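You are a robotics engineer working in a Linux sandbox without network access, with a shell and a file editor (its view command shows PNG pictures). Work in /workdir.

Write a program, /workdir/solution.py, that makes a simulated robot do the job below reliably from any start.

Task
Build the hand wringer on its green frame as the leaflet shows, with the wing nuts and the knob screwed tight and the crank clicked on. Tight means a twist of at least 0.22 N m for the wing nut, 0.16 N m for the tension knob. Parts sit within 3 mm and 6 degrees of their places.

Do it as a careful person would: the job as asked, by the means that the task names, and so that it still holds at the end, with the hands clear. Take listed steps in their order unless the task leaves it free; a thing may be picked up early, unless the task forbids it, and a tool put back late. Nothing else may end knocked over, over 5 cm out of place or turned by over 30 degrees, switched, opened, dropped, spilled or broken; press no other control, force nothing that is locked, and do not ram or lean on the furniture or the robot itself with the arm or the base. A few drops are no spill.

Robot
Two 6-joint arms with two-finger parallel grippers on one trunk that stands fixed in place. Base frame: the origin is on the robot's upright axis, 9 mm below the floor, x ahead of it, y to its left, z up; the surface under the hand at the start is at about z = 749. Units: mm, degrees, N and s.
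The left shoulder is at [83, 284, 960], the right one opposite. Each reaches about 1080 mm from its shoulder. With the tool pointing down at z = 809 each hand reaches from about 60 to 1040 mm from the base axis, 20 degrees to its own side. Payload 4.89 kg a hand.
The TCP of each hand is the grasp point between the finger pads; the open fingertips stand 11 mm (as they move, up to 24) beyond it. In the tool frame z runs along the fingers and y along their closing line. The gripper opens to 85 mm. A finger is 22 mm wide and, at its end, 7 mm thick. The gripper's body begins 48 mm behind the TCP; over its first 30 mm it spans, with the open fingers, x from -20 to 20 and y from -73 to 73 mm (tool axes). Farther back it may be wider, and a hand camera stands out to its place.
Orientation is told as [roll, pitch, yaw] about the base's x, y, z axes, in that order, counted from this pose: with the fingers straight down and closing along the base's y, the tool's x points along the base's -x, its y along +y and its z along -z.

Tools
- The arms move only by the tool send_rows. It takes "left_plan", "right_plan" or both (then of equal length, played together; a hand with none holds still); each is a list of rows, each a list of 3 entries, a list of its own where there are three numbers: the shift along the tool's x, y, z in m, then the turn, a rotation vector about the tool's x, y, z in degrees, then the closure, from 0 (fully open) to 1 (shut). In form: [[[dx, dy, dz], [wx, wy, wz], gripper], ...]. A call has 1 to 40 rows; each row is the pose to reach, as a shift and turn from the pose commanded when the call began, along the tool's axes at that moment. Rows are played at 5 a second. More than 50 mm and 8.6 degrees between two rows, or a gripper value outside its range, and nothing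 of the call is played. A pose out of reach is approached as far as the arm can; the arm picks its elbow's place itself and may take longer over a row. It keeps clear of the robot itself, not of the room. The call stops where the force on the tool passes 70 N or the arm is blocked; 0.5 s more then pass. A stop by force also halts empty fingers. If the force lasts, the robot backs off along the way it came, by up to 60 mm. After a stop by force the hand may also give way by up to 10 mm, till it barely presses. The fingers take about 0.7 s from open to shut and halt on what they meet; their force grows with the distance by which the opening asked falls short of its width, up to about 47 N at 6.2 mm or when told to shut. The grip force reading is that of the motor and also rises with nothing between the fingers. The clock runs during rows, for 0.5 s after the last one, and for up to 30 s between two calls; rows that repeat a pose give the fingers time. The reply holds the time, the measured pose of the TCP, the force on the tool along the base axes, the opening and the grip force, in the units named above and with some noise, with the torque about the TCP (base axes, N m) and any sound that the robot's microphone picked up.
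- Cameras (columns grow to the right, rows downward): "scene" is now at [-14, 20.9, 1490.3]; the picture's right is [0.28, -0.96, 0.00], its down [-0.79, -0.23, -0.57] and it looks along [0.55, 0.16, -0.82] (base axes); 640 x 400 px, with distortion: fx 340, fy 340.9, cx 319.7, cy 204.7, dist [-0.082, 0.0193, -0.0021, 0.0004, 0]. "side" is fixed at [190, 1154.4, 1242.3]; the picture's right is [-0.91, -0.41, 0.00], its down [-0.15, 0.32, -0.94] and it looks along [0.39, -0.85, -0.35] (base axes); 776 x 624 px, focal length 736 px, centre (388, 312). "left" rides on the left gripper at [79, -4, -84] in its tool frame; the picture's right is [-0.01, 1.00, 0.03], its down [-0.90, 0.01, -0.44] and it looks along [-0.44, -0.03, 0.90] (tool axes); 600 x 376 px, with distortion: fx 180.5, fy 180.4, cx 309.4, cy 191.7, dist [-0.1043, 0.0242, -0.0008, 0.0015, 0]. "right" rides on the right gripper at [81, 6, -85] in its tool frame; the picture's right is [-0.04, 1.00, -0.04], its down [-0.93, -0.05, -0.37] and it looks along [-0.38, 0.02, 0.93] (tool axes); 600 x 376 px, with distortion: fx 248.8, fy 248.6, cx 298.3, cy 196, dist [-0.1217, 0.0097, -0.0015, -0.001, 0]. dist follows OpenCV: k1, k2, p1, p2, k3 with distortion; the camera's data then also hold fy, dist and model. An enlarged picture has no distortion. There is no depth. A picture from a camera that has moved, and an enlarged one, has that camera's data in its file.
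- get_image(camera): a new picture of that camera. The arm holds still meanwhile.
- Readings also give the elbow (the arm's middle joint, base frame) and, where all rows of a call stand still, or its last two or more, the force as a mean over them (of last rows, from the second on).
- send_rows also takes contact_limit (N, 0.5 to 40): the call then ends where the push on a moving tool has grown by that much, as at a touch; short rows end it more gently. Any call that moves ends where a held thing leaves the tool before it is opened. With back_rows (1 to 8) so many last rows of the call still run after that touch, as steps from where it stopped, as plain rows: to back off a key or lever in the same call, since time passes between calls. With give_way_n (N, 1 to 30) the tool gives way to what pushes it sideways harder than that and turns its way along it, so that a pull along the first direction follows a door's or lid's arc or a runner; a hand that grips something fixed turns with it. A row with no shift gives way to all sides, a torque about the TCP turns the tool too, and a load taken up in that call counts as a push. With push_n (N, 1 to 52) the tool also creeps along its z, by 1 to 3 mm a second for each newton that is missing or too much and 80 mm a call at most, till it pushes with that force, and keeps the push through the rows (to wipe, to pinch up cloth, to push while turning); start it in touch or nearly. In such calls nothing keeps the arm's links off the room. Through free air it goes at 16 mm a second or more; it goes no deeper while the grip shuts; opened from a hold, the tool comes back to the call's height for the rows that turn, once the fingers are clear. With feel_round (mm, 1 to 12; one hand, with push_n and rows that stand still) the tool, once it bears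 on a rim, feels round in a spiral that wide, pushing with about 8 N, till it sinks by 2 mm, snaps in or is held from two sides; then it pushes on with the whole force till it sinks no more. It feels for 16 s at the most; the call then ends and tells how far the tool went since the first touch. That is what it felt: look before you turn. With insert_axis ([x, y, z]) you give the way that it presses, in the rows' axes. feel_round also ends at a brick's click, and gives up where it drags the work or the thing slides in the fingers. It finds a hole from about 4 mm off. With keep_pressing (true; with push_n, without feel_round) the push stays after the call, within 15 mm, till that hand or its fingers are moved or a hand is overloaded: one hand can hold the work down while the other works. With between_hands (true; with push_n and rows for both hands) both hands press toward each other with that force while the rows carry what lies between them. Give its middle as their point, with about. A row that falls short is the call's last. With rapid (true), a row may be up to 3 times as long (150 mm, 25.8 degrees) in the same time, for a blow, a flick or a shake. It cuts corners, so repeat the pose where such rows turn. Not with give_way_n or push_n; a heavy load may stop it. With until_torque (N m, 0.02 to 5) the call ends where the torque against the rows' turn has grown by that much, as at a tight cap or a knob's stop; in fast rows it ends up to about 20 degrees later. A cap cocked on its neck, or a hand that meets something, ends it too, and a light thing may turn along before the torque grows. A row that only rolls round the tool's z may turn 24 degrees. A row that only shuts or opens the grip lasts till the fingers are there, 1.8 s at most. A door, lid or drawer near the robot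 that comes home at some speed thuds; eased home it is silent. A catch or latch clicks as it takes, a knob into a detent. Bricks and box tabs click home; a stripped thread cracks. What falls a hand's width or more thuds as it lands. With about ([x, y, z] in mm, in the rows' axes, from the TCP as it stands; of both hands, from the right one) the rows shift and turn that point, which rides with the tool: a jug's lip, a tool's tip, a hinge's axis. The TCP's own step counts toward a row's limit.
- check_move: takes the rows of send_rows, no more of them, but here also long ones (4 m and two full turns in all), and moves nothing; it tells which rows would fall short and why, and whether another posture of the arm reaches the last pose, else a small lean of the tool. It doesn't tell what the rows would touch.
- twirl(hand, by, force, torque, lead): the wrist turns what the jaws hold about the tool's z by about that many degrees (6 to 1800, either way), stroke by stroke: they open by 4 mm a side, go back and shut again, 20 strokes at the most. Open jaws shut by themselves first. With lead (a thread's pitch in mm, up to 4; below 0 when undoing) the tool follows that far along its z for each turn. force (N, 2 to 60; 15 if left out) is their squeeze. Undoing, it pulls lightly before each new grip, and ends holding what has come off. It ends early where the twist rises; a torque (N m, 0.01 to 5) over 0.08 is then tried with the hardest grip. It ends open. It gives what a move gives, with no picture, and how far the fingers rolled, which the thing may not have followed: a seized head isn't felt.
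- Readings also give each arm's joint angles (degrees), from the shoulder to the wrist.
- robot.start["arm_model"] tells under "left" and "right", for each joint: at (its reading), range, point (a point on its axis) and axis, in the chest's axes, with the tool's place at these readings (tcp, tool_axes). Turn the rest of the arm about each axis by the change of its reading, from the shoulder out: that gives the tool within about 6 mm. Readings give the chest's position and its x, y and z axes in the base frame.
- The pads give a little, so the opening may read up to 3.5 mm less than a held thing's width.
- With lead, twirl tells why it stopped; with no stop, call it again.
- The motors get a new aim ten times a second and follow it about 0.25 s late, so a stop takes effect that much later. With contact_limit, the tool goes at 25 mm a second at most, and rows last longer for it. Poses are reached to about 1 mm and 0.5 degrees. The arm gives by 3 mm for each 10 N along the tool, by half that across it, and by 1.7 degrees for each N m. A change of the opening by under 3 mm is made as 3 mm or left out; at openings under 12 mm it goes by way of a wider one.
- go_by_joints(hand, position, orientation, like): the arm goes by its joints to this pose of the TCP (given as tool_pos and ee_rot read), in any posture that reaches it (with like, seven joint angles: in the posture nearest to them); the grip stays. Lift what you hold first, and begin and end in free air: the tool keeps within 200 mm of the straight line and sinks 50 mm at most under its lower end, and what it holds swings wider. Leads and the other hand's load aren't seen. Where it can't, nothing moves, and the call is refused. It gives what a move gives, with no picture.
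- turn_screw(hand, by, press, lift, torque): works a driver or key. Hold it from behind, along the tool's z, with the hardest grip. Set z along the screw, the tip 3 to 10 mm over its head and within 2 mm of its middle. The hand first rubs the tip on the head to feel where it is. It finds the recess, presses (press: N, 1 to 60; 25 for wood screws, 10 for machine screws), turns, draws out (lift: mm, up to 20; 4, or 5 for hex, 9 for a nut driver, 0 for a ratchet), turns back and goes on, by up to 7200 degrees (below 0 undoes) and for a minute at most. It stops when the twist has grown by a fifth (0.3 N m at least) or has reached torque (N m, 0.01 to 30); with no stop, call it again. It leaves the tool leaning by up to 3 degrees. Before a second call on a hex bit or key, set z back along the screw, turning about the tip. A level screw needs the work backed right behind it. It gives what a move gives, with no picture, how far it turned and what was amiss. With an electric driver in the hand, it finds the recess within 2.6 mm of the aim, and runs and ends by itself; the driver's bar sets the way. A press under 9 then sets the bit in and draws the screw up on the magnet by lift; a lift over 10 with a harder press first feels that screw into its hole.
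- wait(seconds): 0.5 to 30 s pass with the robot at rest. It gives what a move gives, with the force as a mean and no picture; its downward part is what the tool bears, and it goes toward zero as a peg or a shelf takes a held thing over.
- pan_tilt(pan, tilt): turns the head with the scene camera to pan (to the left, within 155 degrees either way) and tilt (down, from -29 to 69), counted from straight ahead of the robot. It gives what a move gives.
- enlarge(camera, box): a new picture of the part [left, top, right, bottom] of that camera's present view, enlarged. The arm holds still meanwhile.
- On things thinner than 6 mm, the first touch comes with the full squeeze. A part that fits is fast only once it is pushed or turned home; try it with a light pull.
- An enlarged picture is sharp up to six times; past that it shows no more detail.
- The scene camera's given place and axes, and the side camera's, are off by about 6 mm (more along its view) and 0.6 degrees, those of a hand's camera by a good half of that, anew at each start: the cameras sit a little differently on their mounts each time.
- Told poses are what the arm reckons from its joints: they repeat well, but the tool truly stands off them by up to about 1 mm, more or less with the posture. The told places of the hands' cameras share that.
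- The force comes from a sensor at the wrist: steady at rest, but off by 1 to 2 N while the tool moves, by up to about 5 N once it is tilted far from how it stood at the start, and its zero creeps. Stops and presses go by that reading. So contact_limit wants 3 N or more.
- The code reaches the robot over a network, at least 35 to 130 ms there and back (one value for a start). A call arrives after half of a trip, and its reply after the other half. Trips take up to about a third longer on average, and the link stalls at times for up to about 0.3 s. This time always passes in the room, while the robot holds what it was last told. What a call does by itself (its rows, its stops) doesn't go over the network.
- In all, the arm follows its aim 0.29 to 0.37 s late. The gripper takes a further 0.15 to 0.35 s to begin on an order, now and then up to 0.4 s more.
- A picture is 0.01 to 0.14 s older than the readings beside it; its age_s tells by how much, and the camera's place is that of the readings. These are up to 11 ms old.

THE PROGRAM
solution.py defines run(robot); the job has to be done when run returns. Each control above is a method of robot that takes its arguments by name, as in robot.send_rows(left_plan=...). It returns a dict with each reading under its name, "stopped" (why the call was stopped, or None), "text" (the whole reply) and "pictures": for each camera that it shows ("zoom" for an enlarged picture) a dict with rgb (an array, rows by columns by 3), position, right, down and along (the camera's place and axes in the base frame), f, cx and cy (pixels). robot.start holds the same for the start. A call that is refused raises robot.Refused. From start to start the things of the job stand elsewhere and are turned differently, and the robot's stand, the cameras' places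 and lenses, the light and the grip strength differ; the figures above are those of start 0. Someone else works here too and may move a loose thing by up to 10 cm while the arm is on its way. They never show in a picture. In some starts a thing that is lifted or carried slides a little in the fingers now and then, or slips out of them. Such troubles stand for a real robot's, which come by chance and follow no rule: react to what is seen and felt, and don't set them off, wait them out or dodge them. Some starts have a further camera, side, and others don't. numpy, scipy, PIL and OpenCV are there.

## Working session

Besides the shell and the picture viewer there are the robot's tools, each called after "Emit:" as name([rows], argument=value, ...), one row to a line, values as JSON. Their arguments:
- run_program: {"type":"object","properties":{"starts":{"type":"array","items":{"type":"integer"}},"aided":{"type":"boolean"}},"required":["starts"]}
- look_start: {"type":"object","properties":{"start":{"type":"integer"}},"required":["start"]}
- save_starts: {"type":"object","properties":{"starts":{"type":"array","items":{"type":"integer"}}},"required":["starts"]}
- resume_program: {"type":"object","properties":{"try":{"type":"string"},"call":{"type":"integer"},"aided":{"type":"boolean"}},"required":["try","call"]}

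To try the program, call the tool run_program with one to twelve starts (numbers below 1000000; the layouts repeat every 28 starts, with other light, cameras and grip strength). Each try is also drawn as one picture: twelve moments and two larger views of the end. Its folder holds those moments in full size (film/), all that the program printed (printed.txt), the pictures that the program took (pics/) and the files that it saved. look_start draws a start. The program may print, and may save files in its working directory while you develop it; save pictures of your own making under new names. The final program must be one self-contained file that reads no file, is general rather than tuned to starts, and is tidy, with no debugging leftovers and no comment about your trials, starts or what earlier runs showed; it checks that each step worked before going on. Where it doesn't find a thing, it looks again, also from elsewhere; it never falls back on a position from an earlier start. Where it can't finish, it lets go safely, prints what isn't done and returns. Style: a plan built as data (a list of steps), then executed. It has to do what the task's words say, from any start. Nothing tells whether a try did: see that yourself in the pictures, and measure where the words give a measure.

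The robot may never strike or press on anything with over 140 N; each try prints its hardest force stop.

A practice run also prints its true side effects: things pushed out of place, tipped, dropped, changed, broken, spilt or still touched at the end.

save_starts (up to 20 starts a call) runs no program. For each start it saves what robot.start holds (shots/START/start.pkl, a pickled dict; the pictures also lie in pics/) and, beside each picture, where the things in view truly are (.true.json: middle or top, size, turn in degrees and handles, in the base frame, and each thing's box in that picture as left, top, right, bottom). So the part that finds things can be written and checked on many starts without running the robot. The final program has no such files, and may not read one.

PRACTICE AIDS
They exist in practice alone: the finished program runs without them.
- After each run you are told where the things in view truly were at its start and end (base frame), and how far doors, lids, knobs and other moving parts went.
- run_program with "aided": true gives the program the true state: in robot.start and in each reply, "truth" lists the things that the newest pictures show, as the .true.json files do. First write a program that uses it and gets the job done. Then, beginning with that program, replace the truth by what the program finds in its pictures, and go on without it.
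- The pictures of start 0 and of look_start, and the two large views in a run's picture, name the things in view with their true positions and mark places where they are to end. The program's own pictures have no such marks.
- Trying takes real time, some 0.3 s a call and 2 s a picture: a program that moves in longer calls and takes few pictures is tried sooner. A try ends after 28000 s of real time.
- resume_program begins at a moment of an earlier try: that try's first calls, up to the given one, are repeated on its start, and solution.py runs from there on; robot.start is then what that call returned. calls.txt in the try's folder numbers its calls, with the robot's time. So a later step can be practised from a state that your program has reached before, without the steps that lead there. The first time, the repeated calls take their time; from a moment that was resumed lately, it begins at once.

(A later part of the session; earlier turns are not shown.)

```bash
cd /workdir/dev; cat p7_job.py
```

```text
# ---------------------------------------------------------------- the fitting of the parts

AROUND = tuple(shift(*turn(z=angle)[:3, 0] * radius)
               for radius, angles in ((1.1, (0, 180, 90, 270)), (1.6, (45, 225, 135, 315)), (2.4, range(0, 360, 60)))
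               for angle in angles)
LENGTHWISE = (shift(y=2), shift(y=-2), shift(x=1.2), shift(x=-1.2), turn(z=0.8), turn(z=-0.8), shift(y=4), shift(y=-4))


@dataclass
class Step:
    kind: Kind
    seat: np.ndarray          # the part's place, in the frame's axes
    entry: float              # how far from its place it comes to its guides
    put: str = "lower"        # the skill that puts it on
    secure: tuple = ()        # the skills that then make it fast
    back: tuple = (0, 0, 1)   # the direction from which it comes
    slide: float = 0.0        # how far it may be left to slide down its guides
    near: float = 2.2         # how near to its place it has to come before it meets something
    nudges: tuple = AROUND    # what to try where it catches on the way
    thread: float = 0.0       # how far above its place its thread begins
    twist: float = 0.0        # with which it is tight, N m


def pose_in_guides(pictures, step, seat, screens):
    """The best fit, with its support, of the step's part anywhere on its way to the seat."""
    shape, back = step.kind.shape, np.array(step.back)
    twists = [turn(*back * angle) for angle in range(0, 360 // len(step.kind.twins), 12)] if step.secure else [UPRIGHT]
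    tilts = [UPRIGHT] + [turn(*25 * axis) for axis in (X, -X, Y, -Y) if step.thread]
    guesses = sorted((seat @ shift(*back * way) @ twist @ tilt
                      for way in np.arange(0, step.entry + 6, 3) for twist in twists for tilt in tilts),
                     key=lambda pose: -sum(promise(picture, shape, inv(picture.pose) @ pose, screens) for picture in pictures))
    fits = [refine(pictures, shape, guess, (3, 3, 3, 6, 6, 6), reaches, screens, seat)
            for guess in [seat] + guesses[:5] for reaches in ((2, 1, 0.6), (8, 6, 4, 3, 2, 1, 0.6))]
    return max(fits, key=lambda fit: fit[1] * sum(evidence(picture, shape, fit[0], screens) for picture in pictures))


def is_home(step, pose):
    """Whether a part at this pose, in its seat's axes, is in its place, or is set to be made fast there."""
    shape, back = step.kind.shape, np.array(step.back)
    if step.secure:
        return np.linalg.norm(pose[:3, 3] * (back == 0)) < 2.5 and back @ pose[:3, :3] @ back > 0.99
    longest = np.eye(3)[np.argmax(shape.high - shape.low)]
    ends = [shape.centre + side * longest * (shape.high - shape.low) for side in pm(0.3)]
    return np.linalg.norm(apply(pose - UPRIGHT, ends if step.kind in (SPRING, *ROLLERS) else shape.corners), axis=1).max() < 3.2


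class Builder(Handler):
    def ways_down(self, step):
        """The ways to lower the part toward its seat, each with the height at which the hand must let go."""
        seat, ways, spare = self.frame.pose @ step.seat, [], self.of(step.kind, "loose")
        for arm, grasp in itertools.product(self.arms, step.kind.holds):
            reached = None
            for height in np.r_[step.entry + 60, np.arange(step.entry + 15, step.slide, -12), np.arange(step.slide, -1, -2)]:
                if not self.is_clear(arm, [lifted(seat, height) @ grasp.pose], grasp.opening, 2.0, skip=spare):
                    break
                reached = height
            if reached is not None and reached <= step.slide:
                cost = grasp.cost + reached / 7 + strain(arm, lifted(seat, reached) @ grasp.pose)
                ways.append(Way(cost, arm, grasp, lifted(seat, step.entry + 15), step.seat, reached))
        return ways

    def ways_along(self, kind, seats, path, ease=13):
        """The ways to hold the part in which it can be led along path(seat), each with the best seat for it."""
        ways = []
        for arm, grasp in itertools.product(self.arms, kind.holds):
            tools = [[self.frame.pose @ pose @ grasp.pose for pose in path(seat)] for seat in seats]
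            costs = [max(strain(arm, tool) for tool in way) for way in tools]
            for k in np.argsort(costs):
                if costs[k] < math.inf and self.is_clear(arm, tools[k], grasp.width + ease, 2.0, skip=self.of(kind, "loose")):
                    ways.append(Way(grasp.cost + costs[k], arm, grasp, tools[k][0] @ inv(grasp.pose), seats[k]))
                    break
        return ways

    def sight(self, arm, points):
        """Measures the load and the frame in one picture; returns the frame's pose as this hand sees it."""
        picture = self.measure_load(arm, [points])
        screens = self.screens(picture, arm, self.frame) + [(arm.load.thing.kind.shape, picture.tool @ arm.load.pose)]
        pose, support = refine([picture], FRAME.shape, self.frame.pose, (1, 1, 0.7, 0.05, 0.05, 0.1), (2, 1, 0.6), screens)
        say(" guide", support, six_of(inv(self.frame.pose) @ pose))
        return pose if support > 0.4 else self.frame.pose

    def feed(self, arm, step, seat, end, near):
        """Leads the load into its guides, from the entry toward the end (both are distances from the seat), till it
        meets something. Where that is not yet near, it is nudged, first the way that it was pushed aside, and tried
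        again. Returns the distance reached."""
        load, back, start = arm.load, np.array(step.back), step.entry + 4
        limit = 4.5 if load.thing.kind.shape.radius > 62 else 10

        def at(way):
            return load.tool_at(seat @ shift(*back * way) @ nudge)
        untried, best, yieldings = [UPRIGHT], math.inf, 0
        while untried:
            nudge, ways = untried.pop(0), [start]
            while ways[-1] > end:
                ways.append(max(end, ways[-1] - (5 if 30 < ways[-1] < step.entry - 10 else 1.8)))
            tools = [at(way) for way in ways[::4] if way > near]
            if apart(nudge, UPRIGHT)[0] > 4.5 or not self.is_clear(arm, tools, arm.gap, -1.0):
                continue
            arm.settle_at(at(start))
            arm.follow([at(way) for way in ways[1:]], contact_limit=limit)
            place = (inv(seat) @ arm.pose @ load.pose)[:3, 3]
            reached, aside = back @ place, (place - nudge[:3, 3]) * (back == 0)
            say(" feed", bool(arm.reply["stopped"]), six_of(inv(seat) @ arm.pose @ load.pose), aside, arm.force, arm.reply.get("heard"))
            if reached < near:
                return reached
            if reached < best - 2.2:
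                untried, best = [nudge @ further for further in step.nudges], reached
            if np.linalg.norm(aside) > 1 and yieldings < 4:
                untried, yieldings = [shift(*1.4 * aside) @ nudge] + untried, yieldings + 1
            start = min(start, reached + 4)
            arm.move(at(start), 5)
            self.measure_load(arm)
        arm.move(shift(*seat[:3, :3] @ back * (step.entry + 15 - start)) @ arm.aim, 10)
        raise Trouble("the %s does not go in as it is held" % step.kind.name)

    def sits(self, arm, thing, seat):
        """Whether the hand's camera shows the thing in this place."""
        shape = thing.kind.shape
        picture = arm.look(apply(seat, shape.corners))
        screens = self.screens(picture, arm, thing)
        ray = unit(apply(seat, shape.centre) - picture.pose[:3, 3])
        pose, support = refine([picture], shape, seat, (1, 1, 0.3, 0.3, 0.3, 0.5), (2.5, 1.5, 1, 0.6), screens, seat,
                               shake=thing.kind in ROLLERS)
        off = np.linalg.norm(np.cross(apply(pose - seat, shape.corners), ray), axis=1).max()
        say(" seated", support, off, six_of(inv(seat) @ pose), truth(self, thing, seat))
        case("seated", self, arm, picture, thing, seat, pose)
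        on_a_rib = thing.kind is PAN and (pose - seat)[2, 3] > 0.6
        if support < 0.6 - thing.kind.ragged or off > 3 or on_a_rib:
            return False
        thing.pose = seat
        return True

    def shows(self, arm, thing, step):
        """Whether the thing shows in the step's place; only then does it count as fitted."""
        there = (self.stands if step.thread else self.sits)(arm, thing, self.frame.pose @ step.seat)
        thing.state = "fitted" if there else "unsure"
        return there

    def confirm(self, arm, thing, step):
        if not self.shows(arm, thing, step):
            raise Trouble("the %s does not show in its place" % thing.kind.name)

    def lower(self, step):
        """Lowers a part into its guides, from above."""
        way = self.fetch(step.kind, self.ways_down(step))
        arm, load, seat = way.arm, way.arm.load, self.frame.pose @ step.seat
        say("==", step.kind.name, arm.name, way.grasp.cost, "release at", way.release)
        self.bring(arm, way.goal)
        mouth = apply(lifted(seat, step.entry - 15), step.kind.shape.corners)
        seen = self.sight(arm, mouth + np.sign(mouth - mouth.mean(0)) * 15) @ step.seat
        reached = self.feed(arm, step, seen, way.release or -2, step.slide + 14 if way.release else step.near)
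        self.let_go(arm, "unsure", max(50, step.entry + 20 - reached))
        self.confirm(arm, load.thing, step)

    def start(self, step):
        """Sets a nut or a screw on its thread, and turns it till the thread has caught."""
        def path(seat):
            return [lifted(seat, step.entry + 15)] + [lifted(seat, step.thread - 2) @ turn(z=-a) for a in (0, 25, 50)]
        way = self.fetch(step.kind, self.ways_along(step.kind, [step.seat @ spin for spin in spins(20)], path))
        arm, load = way.arm, way.arm.load
        say("==", step.kind.name, arm.name, way.grasp.cost, lean_and_yaw(self.frame.pose @ way.seat @ way.grasp.pose))
        self.bring(arm, way.goal)
        seat = self.sight(arm, apply(self.frame.pose @ step.seat, box(pm(40), pm(40), (-10, step.entry)))) @ way.seat
        reached = self.feed(arm, step, seat, step.thread - 5, step.thread + 3)
        arm.follow([load.tool_at(lifted(seat, reached - 1.5) @ turn(z=-angle)) for angle in range(0, 51, 5)])
        say(" turned", six_of(inv(seat) @ arm.pose @ load.pose), arm.force, arm.torque)
        self.let_go(arm, "fitted")

    def stands(self, arm, thing, seat):
        """Whether the hand's camera shows the nut or screw on the thread over this seat; if so, its pose is measured."""
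        shape = thing.kind.shape
        picture = arm.look(apply(seat, box(pm(20), pm(20), (shape.high[2] - 20, shape.high[2] + 8))))
        screens = self.screens(picture, arm, thing)
        guesses = sorted((lifted(seat, height) @ turn(z=angle)
                          for height in range(0, 18, 3) for angle in range(0, 360 // len(thing.kind.twins), 10)),
                         key=lambda pose: promise(picture, shape, inv(picture.pose) @ pose, screens[-1:]))
        pose, support = max((refine([picture], shape, guess, (0.5, 0.5, 3, 0.1, 0.1, 8), (3, 2, 1, 0.6), screens)
                             for guess in guesses[-4:]), key=lambda fit: fit[1])
        say(" seen", support, six_of(inv(seat) @ pose), truth(self, thing, pose))
        case("gauge", self, arm, picture, thing, thing.pose, pose)
        if support < 0.5 or np.linalg.norm((pose - seat)[:2, 3]) > 4:
            return False
        thing.pose = pose
        return True

    def way_over(self, thing, arms):
        """The arm that best gets over a nut or a screw, and its tool's poses on the way down, with the wrist wound up."""
        choices = []
        for arm, twin in itertools.product(arms, thing.kind.twins):
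            tool = thing.pose @ twin @ thing.kind.wrench.pose
            path = [eased(arm, lifted(tool, height), 4 + height / 4) for height in (45, 25, 0)]
            if all(strain(arm, pose) < math.inf for pose in path):
                course, spin, _ = arm.posture(path[-1])
                choices.append((apart(tool, path[0])[1] - arm.side * course / 30 - spin / 1000, arm, path))
        if not choices:
            raise Trouble("no hand gets over the " + thing.kind.name)
        return min(choices, key=lambda choice: choice[0])[1:]

    def tighten(self, step, thing):
        """Turns a nut or a screw down, stroke by stroke, till the wrist feels well over the twist that it needs."""
        kind, seat = step.kind, self.frame.pose @ step.seat
        grasp, period = kind.wrench, 360 / len(kind.twins)

        def height():
            return thing.pose[2, 3] - seat[2, 3]
        thing.pose = lifted(seat, height()) @ turn(z=heading((inv(seat) @ thing.pose)[:3, 0]))
        arm, path = self.way_over(thing, self.arms)
        self.go(arm, path[0], grasp.opening)
        self.confirm(arm, thing, step)
        arm, path = self.way_over(thing, [arm])
        self.go(arm, path[1])
        if arm.feel_to(path[2], 7, 5):
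            raise Trouble("the fingers do not get round the " + kind.name)
        def st(n): say(n,six_of(inv(seat)@arm.pose@inv(grasp.pose))[:3],'F',arm.force,'T',arm.torque[2]-rest,'gap',arm.gap,arm.spin)      # dev
        for stroke in range(20):
            rest, angle = arm.torque[2], arm.spin + 135
            arm.set_gap(0)
            slow = height() - kind.pitch * angle / 360 < 1.5
            seated = arm.roll(angle, 6 if slow else 22.5, kind.pitch, until_torque=0.1)
            if seated or not stroke: st(" turn %d" % stroke)      # dev
            while seated and arm.torque[2] - rest < 1.55 * step.twist and arm.spin > -168:
                arm.roll(2)
                st(" more")      # dev
            tight = arm.torque[2] - rest >= 1.55 * step.twist
            thing.pose = arm.aim @ inv(grasp.pose)
            arm.set_gap(grasp.opening)
            if tight:
                break
            arm.roll(-period * ((168 - arm.spin) // period))
            if stroke % 4 == 1:
                self.confirm(arm, thing, step)
                arm.settle_at(lifted(arm.aim, (thing.pose @ grasp.pose - arm.aim)[2, 3]))
        arm.move(eased(arm, lifted(arm.aim, 50), 15), 15, settle=1)
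        self.confirm(arm, thing, step)
        if not tight or height() > 3.5:
            raise Trouble("the %s is not screwed down" % kind.name)

    def hook_on(self, step):
        """Hooks a board onto its pegs aslant, as the rollers leave no room for the hand, and lets it sink flat."""
        def ways(approach):
            return self.ways_along(step.kind, [lifted(step.seat, step.entry) @ turn(y=slant) for slant in range(18, 30, 2)],
                                   lambda seat: (lifted(seat, 8) @ shift(z=approach), lifted(seat, 8), lifted(seat, -3)), 6)
        way = self.fetch(step.kind, ways(40) + [replace(way, cost=way.cost + 3) for way in ways(18)])
        arm, load = way.arm, way.arm.load
        say("==", step.kind.name, arm.name, way.grasp.cost, round(math.degrees(math.acos(way.seat[2, 2]))))
        self.bring(arm, way.goal)
        seat = self.sight(arm, apply(self.frame.pose @ step.seat, step.kind.shape.corners)) @ way.seat
        arm.feel_to(load.tool_at(lifted(seat, 8)), 6, 5)
        arm.settle_at(load.tool_at(lifted(seat, 4)))
        arm.feel_to(load.tool_at(lifted(seat, -5)), 4, 1)
        say(" touch", bool(arm.reply["stopped"]), (arm.pose @ load.pose - seat)[:3, 3] @ self.frame.pose[:3, :3], six_of(inv(seat) @ arm.pose @ load.pose)[3:], arm.force, arm.torque)
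        self.let_go(arm, "unsure", 70, 6)
        if not self.shows(arm, load.thing, step):
            self.press_down(step, load.thing)

    def prod(self, thing, spots, push):
        """Brings a hand's shut fingertips 30 mm before one of the spots; returns the arm and the tool's pose at the spot."""
        turns = [turn(*unit(np.cross(-Z, push) + 0.001 * turn(z=way)[:3, 0]) * lean) @ turn(z=spin) @ DOWN if push[2] else
                 turn(*push * way) @ turn(*np.cross(-Z, push) * lean) @ turn(z=spin) @ DOWN
                 for way in ((0, 45, 90, 135, 180, 225, 270, 315) if push[2] else (0, -25, 25))
                 for lean in ((15, 30, 45) if push[2] else (35, 45, 52))
                 for spin in heading(self.frame.pose[:3, 0]) + np.array((90, -90))]
        tools = [(arm, shift(*spot) @ T @ shift(z=-fingertip(0))) for arm in self.arms for spot in spots for T in turns]
        for arm, tool in sorted(tools, key=lambda choice: strain(*choice)):
            approach = [shift(*push * -way) @ backed(tool, back) for way, back in ((18, 0), (30, 0), (30, 25), (30, 50))]
            if strain(arm, tool) < math.inf and self.is_clear(arm, [tool], 0, 3, skip=[thing]) \
                    and self.is_clear(arm, approach, 0, 2):
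                arm.set_gap(0)
                if self.way_to(arm, shift(*push * -30) @ tool):
                    self.go(arm, shift(*push * -30) @ tool)
                    return arm, tool
        raise Trouble("no hand gets at the " + thing.kind.name)

    def press_down(self, step, thing):
        """Presses a board flat onto its brackets."""
        seat = self.frame.pose @ step.seat
        arm, tool = self.prod(thing, apply(seat, [(-8, 0, 14), (-8, 30, 14), (-8, -30, 14)]), -Z)
        arm.feel_to(lifted(tool, -5), 8, 2)
        say(" pressed", apply(inv(seat) @ arm.pose, gripper(0).corners)[:, 2].min() - 12, arm.force, lean_and_yaw(tool))
        arm.move(lifted(tool, 30), 10)
        arm.retreat()
        self.confirm(arm, thing, step)

    def find_turn(self, thing, shape, seat, angles):
        """The pose of a shape of the thing that is turned by about one of these angles round the grey roller's axis."""
        poses = [seat @ turn(y=angle) for angle in angles]
        views = [(arm, tool) for arm in self.arms
                 for tool in self.viewpoints(arm, apply(seat, shape.centre * Y), 185 + shape.radius, (20, 35, 50))]
        for arm, tool in sorted(views, key=lambda v: apply(inv(seat) @ v[1], v[0].mount[:3, 3])[1] + 10 * strain(*v))[:3]:
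            self.go(arm, tool, FULL_GAP)
            picture = arm.look(np.vstack([apply(pose, shape.corners) for pose in poses]))
            screens = self.screens(picture, arm, thing)
            pose, support = max((refine([picture], shape, pose, (0.7, 1, 0.7, 0.1, 6, 0.1), (2, 1.2, 0.7, 0.4), screens, seat)
                                 for pose in poses), key=lambda fit: fit[1])
            say(" square", support, six_of(inv(seat) @ pose))
            dbg("square", picture, [(shape, pose)])
            if support > 0.5:
                return pose
        raise Trouble("it does not show how the %s is turned" % thing.kind.name)

    def slide_on(self, step):
        """Slides the crank onto the square, whichever way that is turned."""
        square = self.find_turn(self.of(GREY)[0], SQUARE, self.frame.pose @ step.seat, range(-45, 45, 10))
        seats = [inv(self.frame.pose) @ square @ turn(y=angle) for angle in range(0, 360, 90)]
        way = self.fetch(step.kind, self.ways_along(step.kind, seats, lambda seat: [seat @ shift(y=-y) for y in (40, 20, 0)]))
        say("==", step.kind.name, way.arm.name, way.grasp.cost, six_of(way.seat))
        self.bring(way.arm, way.goal)
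        self.measure_load(way.arm)
        self.feed(way.arm, step, self.frame.pose @ way.seat, 0, 8)
        self.let_go(way.arm, "fitted")

    def press_on(self, step, thing):
        """Pushes on the crank's hub till it clicks, or till it has borne more than any click takes."""
        seat = self.frame.pose @ step.seat
        push = seat[:3, 1] * [1, 1, 0]
        arm, tool = self.prod(thing, apply(seat, [(0, -31, 0)]), push)
        arm.feel_to(tool, 5, 2)
        for _ in range(18):
            home = any(sound in str(arm.reply.get("heard")) for sound in ("snap", "click")) or -arm.force @ push > 52
            if home or (arm.pose - tool)[:3, 3] @ push > 10:
                break
            arm.move(shift(*push * 1.8) @ arm.aim, settle=2)
        short = (tool - arm.pose)[:3, 3] @ push
        say(" pushed", home, short, arm.force, arm.reply.get("heard"))
        arm.move(shift(*push * -30) @ tool, 5)
        arm.retreat()
        dbg("pressed", arm.look(apply(seat, box(pm(70), (-80, 0), pm(70)))))
        if not home or short > 0.5:
            thing.state = "unsure"
            raise Trouble("the crank did not click on")

    def way_round(self, thing, points, push):
        """Brings a hand over the first of the points; returns the arm, and the tool's poses that lead the foremost
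        corner of its shut fingertips along them and then away."""
        choices = []
        for out, lean, spin in itertools.product((15, 30, 45), (0, -15, 15, -30), (0, 180)):
            tool = turn(z=heading(self.frame.pose[:3, 0])) @ turn(y=lean) @ turn(x=out) @ turn(z=spin) @ DOWN
            corner = max(apply(tool, box(pm(11), pm(7), (fingertip(0),))), key=lambda point: point @ push)
            path = [shift(*point - corner) @ tool for point in points]
            away = [lifted(path[-5], height) for height in (0, 20, 40, 60, 80)]
            choices += [(strain(arm, path[0]) + strain(arm, path[-1]), arm, path, away) for arm in self.arms]
        for cost, arm, path, away in sorted(choices, key=lambda choice: choice[0]):
            if cost < math.inf and self.is_clear(arm, [lifted(path[0], 25)] + path + away, 0, 8, skip=[thing]):
                arm.set_gap(0)
                if self.way_to(arm, lifted(path[0], 25)):
                    self.go(arm, lifted(path[0], 25))
                    return arm, path, away
        raise Trouble("no hand gets at the " + thing.kind.name)

    def wind_down(self, step, thing):
        """Pushes the crank's handle round till its arm hangs down, as in the leaflet; beyond that if it springs back."""
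        hanging, side, beyond = self.frame.pose @ step.seat @ turn(y=90), 0, 0
        for pushes in range(8):
            thing.pose = self.find_turn(thing, CRANK.shape, hanging, range(0, 360, 4))
            angle = six_of(inv(hanging) @ thing.pose)[4]
            if abs(angle) < 2.2 + pushes / 2:
                return
            side, beyond = np.sign(angle), min(beyond + abs(angle), 15) * (angle * side > 0)
            angles = np.linspace(angle + 15 * side, -beyond * side, int((abs(angle) + beyond) / 4) + 6)
            arm, path, away = self.way_round(thing, [apply(hanging @ turn(y=a), (58, -55, -13 * side)) for a in angles],
                                             side * hanging[:3, 2] - Z)
            stuck = arm.follow(between(arm.aim, path[0], 5) + path[1:], settle=1, contact_limit=25)
            say(" wound", beyond, stuck, (arm.pose - path[-1])[:3, 3], arm.force, arm.reply.get("heard"), lean_and_yaw(path[0]))
            arm.follow(between(arm.aim, lifted(arm.aim, 80), 20) if stuck else away, settle=1)
        raise Stubborn("the crank is on, but does not come to hang down")

    def is_at(self, thing, step, within=30):
        off = (thing.pose - self.frame.pose @ step.seat)[:3, 3]
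        return thing.kind is step.kind and np.linalg.norm(off * [1, 1, 0.2]) < within and off[2] > -25

    def account_for(self, thing, step):
        """Looks for a thing that is not where it should be: in the step's guides if it was near them, then on the table."""
        kind, seat = thing.kind, self.frame.pose @ step.seat
        space = np.vstack([apply(seat @ shift(*way * np.array(step.back)), kind.shape.corners) for way in (0, step.entry)])
        stops = self.round_trip(replace(thing, pose=seat), 3, thing) if self.is_at(thing, step, 80) else ()
        pictures = [arm.look(space) for arm in stops]
        pose, support = pose_in_guides(pictures, step, seat, self.screens(None, but=thing)) if pictures else (seat, 0)
        if pictures: say(" in guides", support, six_of(inv(seat) @ pose), truth(self, thing, pose))      # dev
        if pictures: dbg_guides(self, pictures, thing, pose)      # dev
        self.things.remove(thing)
        try:
            in_guides = support > 0.7 - kind.ragged \
                or (not self.find_again(kind, thing.centre) and support > 0.55 - kind.ragged)
        except Trouble:
            self.things.append(thing)
            raise
        if in_guides and is_home(step, inv(seat) @ pose):
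            self.things.append(Thing(kind, pose if step.secure else seat, "fitted"))
        elif in_guides:
            self.things.append(Thing(kind, pose, caught=max(45, step.entry + 15 - (pose - seat)[2, 3])))

    def perform(self, step):
        """Does one step; after trouble it looks how things now stand, and tries again. Returns whether it is done."""
        def placed():
            return [thing for thing in self.of(step.kind, "fitted") if self.is_at(thing, step)]
        troubles = []
        for arm in self.arms:
            arm.barred.clear()
        while len(troubles) < 14 and sum(isinstance(trouble, Stubborn) for trouble in troubles) < 2:
            try:
                for arm in self.arms if troubles else ():
                    self.free_hand(arm)
                for thing in [thing for thing in self.things if thing.state == "unsure"]:
                    self.account_for(thing, step)
                if not placed():
                    getattr(self, step.put)(step)
                for skill, thing in itertools.product(step.secure, placed()):
                    getattr(self, skill)(step, thing)
                if placed():
                    return True
                raise Trouble("it is not in its place")
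            except Exception as trouble:
                print("Fitting the %s: %s." % (step.kind.name, trouble))
                if not isinstance(trouble, Trouble): say("BUG", __import__("traceback").format_exc())      # dev
                troubles.append(trouble)
        return False

    def finish(self):
        """Sets down what is still held, and takes both hands away."""
        for action in (self.free_hand, self.leave_load, lambda arm: self.go(arm, None)):
            for arm in self.arms:
                try:
                    action(arm)
                except Exception as trouble:
                    print("Clearing the %s hand: %s." % (arm.name, trouble))


ENDS = (POST_Y, -POST_Y)
PLAN = [
    Step(PAN, shift(z=8), entry=76, near=1.3, nudges=LENGTHWISE),
    *[Step(PALE, shift(0, y, SLOT_FLOOR), entry=140, slide=74) for y in ENDS],
    Step(GREY, shift(z=GREY_AXIS), entry=126, nudges=LENGTHWISE),
    Step(WHITE, shift(z=WHITE_AXIS), entry=80.5, nudges=(turn(y=7), *LENGTHWISE, turn(y=-7))),
    *[Step(DARK, shift(0, y, 128.3), entry=70, slide=24) for y in ENDS],
    *[Step(SPRING, shift(0, y, 151), entry=47) for y in ENDS],
    Step(BAR, shift(z=BAR_TOP - 12), entry=19, nudges=LENGTHWISE),
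    Step(GUARD, shift(0, 133.7, 50), entry=106,
         nudges=(*AROUND[2:4], UPRIGHT, *AROUND[:8], turn(z=1.5), turn(z=-1.5), *AROUND[8:])),
    Step(BRIDGE, shift(z=POST_TOP), entry=29, nudges=(*AROUND[:4], turn(z=0.8), turn(z=-0.8), *AROUND[4:])),
    *[Step(NUT, shift(x, y, BRIDGE_TOP), entry=16.3, put="start", secure=("tighten",), thread=7.5, twist=0.22)
      for x, y in STUDS],
    Step(KNOB, shift(z=BAR_TOP), entry=27, put="start", secure=("tighten",), thread=6, twist=0.16),
    *[Step(BOARD, turn(z=side) @ shift(60, 0, 80), entry=11.3, put="hook_on") for side in (180, 0)],
    Step(CRANK, shift(0, -120.5, GREY_AXIS), entry=18.5, put="slide_on", secure=("press_on", "wind_down"), back=(0, -1, 0),
         nudges=(*(turn(x=90) @ nudge @ turn(x=-90) for nudge in AROUND), turn(y=5), turn(y=-5)))]


def run(robot):
    robot = Counted(robot)      # dev
    builder, steps = Builder(robot), list(PLAN)
    try:
        builder.survey()
        surveyed(builder)      # dev
        while steps and builder.perform(steps[0]):
            say("DONE", steps[0].kind.name, robot._n, robot._clock, round(time.time() - T0), round(time.process_time()))
            save_state(builder, len(steps))      # dev
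            steps.pop(0)
    except Exception as trouble:
        print("Looking round: %s." % trouble)
    builder.finish()
    print("Not finished: %s." % ", ".join(step.kind.name for step in steps) if steps else "The wringer is built.")
```

```bash
cd /workdir/dev; cat p5_world.py; cat t_plan.py; cat lib.py; cat fake.py
```

```text
# ---------------------------------------------------------------- what stands where, and the ways between

@dataclass(eq=False)
class Thing:
    kind: Kind
    pose: np.ndarray
    state: str = "loose"      # or "held", "fitted", "fixed", or "unsure" where it has to be looked at again
    caught: float = 0.0       # how far it has to be lifted to come out of its guides

    @property
    def corners(self):
        return apply(self.pose, self.kind.shape.corners)

    @property
    def centre(self):
        return apply(self.pose, self.kind.shape.centre)

    @property
    def movable(self):
        """Whether it is a part that may be moved out of the way."""
        return self.state == "loose" and bool(self.kind.others)


@dataclass
class Load:
    thing: Thing
    grasp: Grasp
    pose: np.ndarray          # of the thing, in the tool's axes
    gap: float = 0.0
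    troubles: int = 0         # how many it has been held through

    def tool_at(self, pose):
        """The tool's pose that brings the thing to this pose."""
        spin = heading((self.grasp.pose @ self.pose)[:3, 0]) if self.thing.kind.round else 0
        return pose @ turn(z=spin) @ inv(self.pose)


def lifted(pose, height):
    return shift(z=height) @ pose


def backed(tool, length):
    return tool @ shift(z=-length)


def lean_and_yaw(tool):
    """The tool's orientation as a lean from straight down, after a turn about the upright."""
    axis = np.cross(-Z, tool[:3, 2])
    lean = unit(axis) * math.degrees(math.atan2(np.linalg.norm(axis), -tool[2, 2]))
    return lean, heading(-(turn(*-lean) @ tool)[:3, 0])


def eased(arm, tool, most):
    """The tool's pose, leaned about its fingertips by as little as brings it within reach."""
    tips, axis = shift(*apply(tool, 15 * Z)), unit(np.cross(tool[:3, 3] - arm.shoulder, Z))
    leaned = (tips @ turn(*axis * angle) @ inv(tips) @ tool for angle in np.arange(0, most, 0.5))
    return next((pose for pose in leaned if arm.posture(pose)), tool)


BENCH_HEIGHT = 745.0      # a first guess, till the frame is found
ROOM_BEHIND = 350.0       # how far the arms may go beyond the frame's middle, toward the wall
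MOST_LEEWAY = 70


class World:
    LINK_RADIUS = 62.0

    def __init__(self, robot):
        self.robot = robot
        self.arms = [Arm(robot, "left"), Arm(robot, "right")]
        self.things = []
        self.frame = None
        self.area = None          # points that span the part of the table which is in use
        self.misses = []          # the tools' poses at which the fingers got no hold

    @property
    def table(self):
        return self.frame.pose[2, 3] if self.frame else BENCH_HEIGHT

    def of(self, kind, state=None):
        return [thing for thing in self.things if thing.kind is kind and state in (None, thing.state)]

    def screens(self, picture, arm=None, but=None):
        """What may hide a thing in this picture."""
        near = [(t.kind.shape, t.pose) for t in self.things if t is not but and t.state != "held"]
        return near + ([arm.screen(picture)] if arm else [])

    def clearance(self, arm, tool, gap, load=None, skip=(), limit=25.0, floor=True):
        """How far the hand, its arm and its load keep from everything, up to the limit; None if out of reach."""
        posture = arm.posture(tool)
        if posture is None:
            return None
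        links = posture[2]
        bodies = [(gripper(round(gap)), tool)] + ([(load.thing.kind.shape, tool @ load.pose)] if load else [])
        corners = [apply(pose, shape.corners) for shape, pose in bodies]
        if floor:
            limit = min(limit, min(points[:, 2].min() for points in corners) - self.table + 1)
        limit = min(limit, links[:, 2].min() - self.LINK_RADIUS - self.table)
        if self.frame:
            back = self.frame.pose[:3, 0]
            farthest = max((corners[0] @ back).max(), (links @ back).max() + self.LINK_RADIUS)
            limit = min(limit, self.frame.pose[:3, 3] @ back + ROOM_BEHIND - farthest)
        for thing in self.things:
            if thing.state != "held" and thing not in skip and not (load and thing is load.thing):
                for shape, pose in bodies:
                    limit = distance(shape, pose, thing.kind.shape, thing.pose, limit)
                near = links[np.linalg.norm(links - thing.centre, axis=1) < thing.kind.shape.radius + 80]
                if len(near):
                    skin = apply(thing.pose, thing.kind.shape.skin[::3])
                    limit = min(limit, np.linalg.norm(near[:, None] - skin, axis=2).min() - self.LINK_RADIUS,
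                                -thing.kind.shape.depth(apply(inv(thing.pose), near)).max() + 25)
        return limit

    def is_clear(self, arm, tools, gap, margin, **more):
        for tool in tools:
            room = self.clearance(arm, tool, gap, limit=margin, **more)
            if room is None or room < margin:
                return False
        return True

    def sweep(self, arm, A, B, height):
        """Up from A to the height, across to over B and down; the wrist keeps away from its stop."""
        (lean_a, yaw_a), (lean_b, yaw_b) = lean_and_yaw(A), lean_and_yaw(B)
        ends = [arm.posture(T) for T in (A, B)]
        yaw_a, yaw_b = (yaw if end is None else end[0] + end[1] + wrap(yaw - end[0] - end[1])
                        for yaw, end in zip((yaw_a, yaw_b), ends))
        a, b = np.r_[A[:2, 3], max(height, A[2, 3]), lean_a, yaw_a], np.r_[B[:2, 3], max(height, B[2, 3]), lean_b, yaw_b]
        n = max(1, math.ceil(np.linalg.norm((b - a)[:3]) / 40),
                math.ceil((np.linalg.norm(lean_b - lean_a) + abs(yaw_b - yaw_a)) / 8))
        across = [shift(*v[:3]) @ turn(*v[3:6]) @ turn(z=v[6]) @ DOWN for v in np.linspace(a, b, n + 1)]
        rise = between(A, across[0]) if height > A[2, 3] + 0.5 else []
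        sink = between(across[-1], B) if height > B[2, 3] + 0.5 else []
        return rise, across, sink

    def straight_route(self, arm, A, B, gap, load):
        """A low, clear way for the tool up from A, straight across and down to B, or None."""
        room = [self.clearance(arm, T, gap, load) for T in (A, B)]
        if room[1] is None or (room[0] is None and arm.leeway < MOST_LEEWAY):
            return None
        room = [-99 if r is None else min(r - 1.5, 12) for r in room]
        margin = max(room) if np.linalg.norm((A - B)[:2, 3]) > 80 else min(room)
        low, high = sorted((A[2, 3], B[2, 3]))

        @functools.lru_cache(None)
        def free_above(end, height):
            return room[end] == -99 or self.is_clear(arm, [lifted((A, B)[end], height)], gap, min(room[end], 2.5), load=load)
        for height in np.r_[np.arange(high, max(high + 1, self.table + 480), 30), np.arange(high - 50, low - 50, -50)]:
            rise, across, sink = self.sweep(arm, A, B, height)
            postures = [arm.posture(T) for T in across[1:]]
            spun = [posture[1] for posture in postures if posture]
            halves = [T for a, b in zip(across[:-1], across[1:]) for T in between(a, b, 21, 4.2)]
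            if all(postures) and np.abs(spun).max() < 174 and (np.abs(np.diff(spun)) < 60).all() \
                    and all(free_above(end, h) for end in (0, 1) for h in range(15, int(height - (A, B)[end][2, 3]) + 1, 15)) \
                    and self.is_clear(arm, halves[:-1], gap, margin, load=load):
                return rise + across[1:] + sink
        return None

    def route(self, arm, A, B, gap, load=None):
        """A clear way from A to B, if need be with a step away from the frame or round by the robot's side; or None."""
        way, outward = self.straight_route(arm, A, B, gap, load), self.frame.pose[:3, 0] if self.frame else X
        if way or arm.posture(B) is None:
            return way
        asides = [shift(*outward * length) @ T for length in (-35, 35, -70, 70) for T in (A, B)]
        rounds = [upright_tool(x, arm.side * y, self.table + 350) for x, y in ((470, 250), (400, 60), (560, 480))]
        overs = [eased(arm, upright_tool(*T[:2, 3], self.table + height, lean_and_yaw(T)[1]), 40)
                 for height in (310, 370) for T in (A, B)]
        for via in [backed(A, 60), backed(B, 60)] + overs + asides[:4] + rounds + asides[4:]:
            first = self.is_clear(arm, [via], gap, 4, load=load) and self.straight_route(arm, A, via, gap, load)
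            second = first and self.straight_route(arm, via, B, gap, load)
            if second:
                return first + second
        return None

    def way_to(self, arm, goal, gap=None):
        """A clear way from where the hand is, if need be one that is less easy for the arm; or None."""
        way = None
        for leeway in (0, 15, 35, MOST_LEEWAY):
            arm.leeway = leeway
            way = way or self.route(arm, arm.aim, goal, max(arm.gap, gap or 0, 0), arm.load)
        arm.leeway = 0
        return way

    def park_pose(self, arm):
        return upright_tool(330, arm.side * 740, self.table + 380, arm.side * 45)

    def go(self, arm, goal, gap=None):
        """Takes the tool to the goal, with the other arm out of the way."""
        other = self.arms[1 - self.arms.index(arm)]
        if goal is not None and apart(other.pose, self.park_pose(other))[0] > 20:
            self.go(other, None)
        goal = self.park_pose(arm) if goal is None else goal
        roomy = self.way_to(arm, goal, gap)
        way = roomy or self.way_to(arm, goal)
        if way is None:
            raise Trouble("no clear way for the %s arm" % arm.name)
        wrist = backed(goal, arm.hand)[:3, 3]
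        try:
            arm.follow(way, gap if roomy else None, settle=2)
        except Trouble as trouble:
            arm.barred += [wrist] * ("blocked" in str(trouble))
            raise
        if not roomy:
            arm.set_gap(gap)
        if 3 < apart(arm.pose, goal)[0] < 60:
            arm.settle_at(goal)
        if apart(arm.pose, goal)[0] > 8:
            arm.barred.append(wrist)
            raise Trouble("the %s arm fell short" % arm.name)
# offline planning test: python3 t_plan.py sweep.pkl...
exec(open('/workdir/dev/lib.py').read()); exec(open('/workdir/dev/fake.py').read())
_say=say; LOG=[]
def say(*a):
    if a[0]=='==': LOG.append('%s:%s%.0f'%(a[1].split()[0][:5],a[2][0],a[3])+('@%d'%a[5] if len(a)>5 and a[5] else '')+('/%d'%a[4] if 'board' in a[1] else ''))
    if a[0]=='draw out': LOG.append('(DRAW%s%d,%.1f,%d)'%(a[2][0],a[3],a[4],a[5]))
    if a[0]=='push out': LOG.append('(PUSH%s%s%s%d/%d)'%(a[2][0],a[3][:2].round(),a[4][:2].round(1),a[5],np.linalg.norm(a[6][0])))
    if a[0]=='relay': LOG.append('(R%s%s)'%(a[2][0],'' if a[7][2]>.99 else a[7].round(1)))
def dbg(*a): pass
Arm.look=lambda *a: None
World.screens=lambda *a: []
def refine(v,s,pose,*a): return pose,1
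KA={k.name:k for k in globals().values() if isinstance(k,Kind)}
def world(f):
    d=pickle.load(open(f,'rb')); r=FakeRobot(0); w=faked(Builder)(r)
    w.things=[Thing(KA[t[0]],t[1],t[2] if len(t)>2 else 'fixed' if t[0] in ('frame','leaflet','cradle') else 'loose') for t in d['things']]; w.frame=w.of(FRAME)[0]
    w.area=np.vstack([t.corners[:,:2] for t in w.things if t.kind is not LEAFLET]); return w
if __name__=='__main__':
  for f in sys.argv[1:]:
    w=world(f); LOG.clear(); t0=time.process_time()
    for step in PLAN:
        t=time.process_time()
        try:
            getattr(w,step.put)(step)
            if step.secure==('tighten',):
                a,pa=w.way_over([t for t in w.of(step.kind,'fitted') if w.is_at(t,step)][0],w.arms); w.go(a,pa[0],53); w.go(a,pa[1]); LOG.append('T%s%.0f'%(a.name[0],np.linalg.norm(lean_and_yaw(pa[2])[0])))
            for sk in step.secure if step.kind is CRANK else (): getattr(w,sk)(step,[t for t in w.of(step.kind,'fitted') if w.is_at(t,step)][0])
        except (Trouble,ValueError,IndexError) as e:
            LOG.append('FAIL[%s: %s]'%(step.kind.name,e))
            for a in w.arms: a.load=None
        t=time.process_time()-t
        if t>8: LOG.append('cpu%d'%t)
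    _say(f.split('/')[-2],[k.name for k in w.missing()],' '.join(LOG),'|',round(time.process_time()-t0),w.robot.rows)
import glob,sys,json,os
os.environ["OFFLINE"]="1"
_src=''.join(open('/workdir/dev/'+f).read() for f in open('/workdir/dev/PARTS').read().split()+['x_dev.py'])
open('/tmp/_all.py','w').write(_src)
exec(compile(_src,'/tmp/_all.py','exec'))
K={k.name:k for k in LOOSE}
def pic(d):
    p=Picture({k:d[k] for k in ('rgb','f','fy','cx','cy','dist')},d['pose'],d['tool']); p.cam=d.get('cam'); return p
def truth_things(T):
    table=np.median([t['foot_top_z'][0] for t in T if 'roller' not in t['name']]); out=[]
    for t in T:
        k=K[t['name']]; x,y,z=t['centre']
        yaw=t['yaw']+(0 if k in (GREY,WHITE,NUT,PALE,DARK) else 90)
        out.append(Thing(k,shift(x,y,table)@turn(z=yaw)@k.faces[k is NUT]))
    return table,out
def runpic(run,n,mounts):
    '''picture n of a run, with calibrated camera; mounts = [(mount,told_mount)]*2'''
    R=glob.glob(f'/workdir/runs/{run}')[0]; k=[int(l.split()[0]) for l in open(R+'/calls.txt') if l.split()[-1] in('enlarge','get_image')].index(n)
    f=[q for q in sorted(glob.glob(R+'/pics/*.png'),key=lambda q:int(q.split('/')[-1].split('_')[0])) if '/000_' not in q][k]; d=json.load(open(f[:-3]+'json')); d['rgb']=np.array(Image.open(f).convert('RGB'))
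    return d
def calpic(run,n,state,hand=None):
    '''picture n of a run with its calibrated camera'''
    st=pickle.load(open(state,'rb')); d=runpic(run,n,None)
    m,tm=st['arms'][hand or 0][:2]; tool=camera_pose(d)@inv(tm)
    return Picture(d,tool@m,tool)
def crop(p,items,pts,size=300,pad=1.3):
    uv=p.project(pts); c=(uv.min(0)+uv.max(0))/2; h=np.ptp(uv,axis=0).max()/2*pad; s=size/(2*h)
    im=draw(p,items,s,False); M=np.float32([[1,0,size/2-(c[0]+.5)*s],[0,1,size/2-(c[1]+.5)*s]])
    return cv2.warpAffine(im,M,(size,size))[::-1,::-1]
KA={k.name:k for k in list(globals().values()) if isinstance(k,Kind)}
def cases(run):
    f=open(f'/workdir/runs/{run}/cases.pkl','rb')
    while True:
        try: c=pickle.load(f)
        except EOFError: return
        c['run']=run; yield c
def casepic(c):
    p=Picture(runpic(c['run'],c['n'],None),c['cam'],c['tool'])
    return p,[(KA[n].shape,T) for n,T,s in c['things'] if s!='held']+[(gripper(round(min(max(c['gap'],0),85)),False),c['tool'])]
# offline stand-in: perfect motion, no pictures; used to test planning only
class FakeRobot:
    Refused=type('Refused',(Exception,),{})
    def __init__(s,n):
        s.start=pickle.load(open(f'/workdir/shots/{n}/start.pkl','rb')); s.state=dict(s.start); s.rows=0; s.calls=0; s.w=None; s._n=0
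        s.T={}
        for a in ('left','right'):
            T=shift(*s.start[a+'_tool_pos']); T[:3,:3]=Rotation.from_euler('xyz',s.start[a+'_ee_rot'],degrees=True).as_matrix()@DOWN[:3,:3]; s.T[a]=T
    def send_rows(s,left_plan=None,right_plan=None,**k):
        s.calls+=1
        for a,rows in (('left',left_plan),('right',right_plan)):
            if not rows: continue
            assert len(rows)<=40
            P=[np.eye(4)]+[motion(np.r_[np.array(r[0])*1000,r[1]]) for r in rows]
            for A,B in zip(P,P[1:]):
                d,an=apart(A,B); d6=six_of(inv(A)@B)
                assert d<=50.01 and (an<=8.6 or (d<.5 and an<=24 and np.linalg.norm(d6[3:5])<.3)),(d,an)
            s.rows+=len(rows); s.T[a]=s.T[a]@P[-1]
            s.state[a+'_tool_pos']=list(s.T[a][:3,3]); s.state[a+'_ee_rot']=list(Rotation.from_matrix((s.T[a]@inv(DOWN))[:3,:3]).as_euler('xyz',degrees=True))
            s.state[a+'_finger_gap']=max(85*(1-rows[-1][2]),getattr(s,'width',0))
        s.state['stopped']='touch' if k.get('contact_limit') and getattr(s,'touch',0) else None
        return dict(s.state)
    def wait(s,**k): return dict(s.state)
def faked(cls):
    class F(cls):
        def locate(s,arm,thing,*a): return True
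        def pick(s,arm,thing,grasp): s.robot.width=grasp.width; super().pick(arm,thing,grasp)
        def measure_load(s,arm,also=()): return type('P',(),{'tool':np.eye(4)})
        def sight(s,arm,points): return s.frame.pose
        def sits(s,arm,thing,seat): thing.pose=seat; return True
        def stands(s,*a): return True
        def let_go(s,*a): s.robot.width=0; super().let_go(*a)
        def set_down(s,arm,rest):
            t=arm.load.thing; super().set_down(arm,rest)
            if any(np.allclose(rest[2,:3],f[2,:3]) for f in t.kind.toppling): t.pose=shift(*rest[:2,3],s.table)@turn(z=heading(rest[:3,1])-90)@t.kind.faces[0]
        def draw_out(s,thing): s.drawn=thing; s.robot.width=5; return super().draw_out(thing)
        def push_out(s,thing):
            s.drawn=thing; s.robot.width=0; z=thing.pose[2,3]; r=super().push_out(thing); thing.pose[2,3]=z; return r
        def find_again(s,*a):
            t=getattr(s,'drawn',None); s.drawn=None
            if t and t not in s.things: t.state='loose'; t.pose=lifted(t.pose,-4); s.things.append(t); return True
            return False
        def find_turn(s,thing,shape,seat,angles):
            super().find_turn(thing,shape,seat,angles)
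            if shape is SQUARE: return seat@turn(y=6)
            s.wound=getattr(s,'wound',0)+1
            return seat@turn(y=(0,-84,5,0)[s.wound%4])
        def way_round(s,*a):
            r=super().way_round(*a); LOG.append('W%s%s'%(r[0].name[0],np.r_[lean_and_yaw(r[1][0])].round()[[0,1,3]])); return r
        def press_on(s,step,thing):
            seat = s.frame.pose @ step.seat
            s.prod(thing, apply(seat, [(0, -31, 0)]), seat[:3, 1] * [1, 1, 0])
    return F
```

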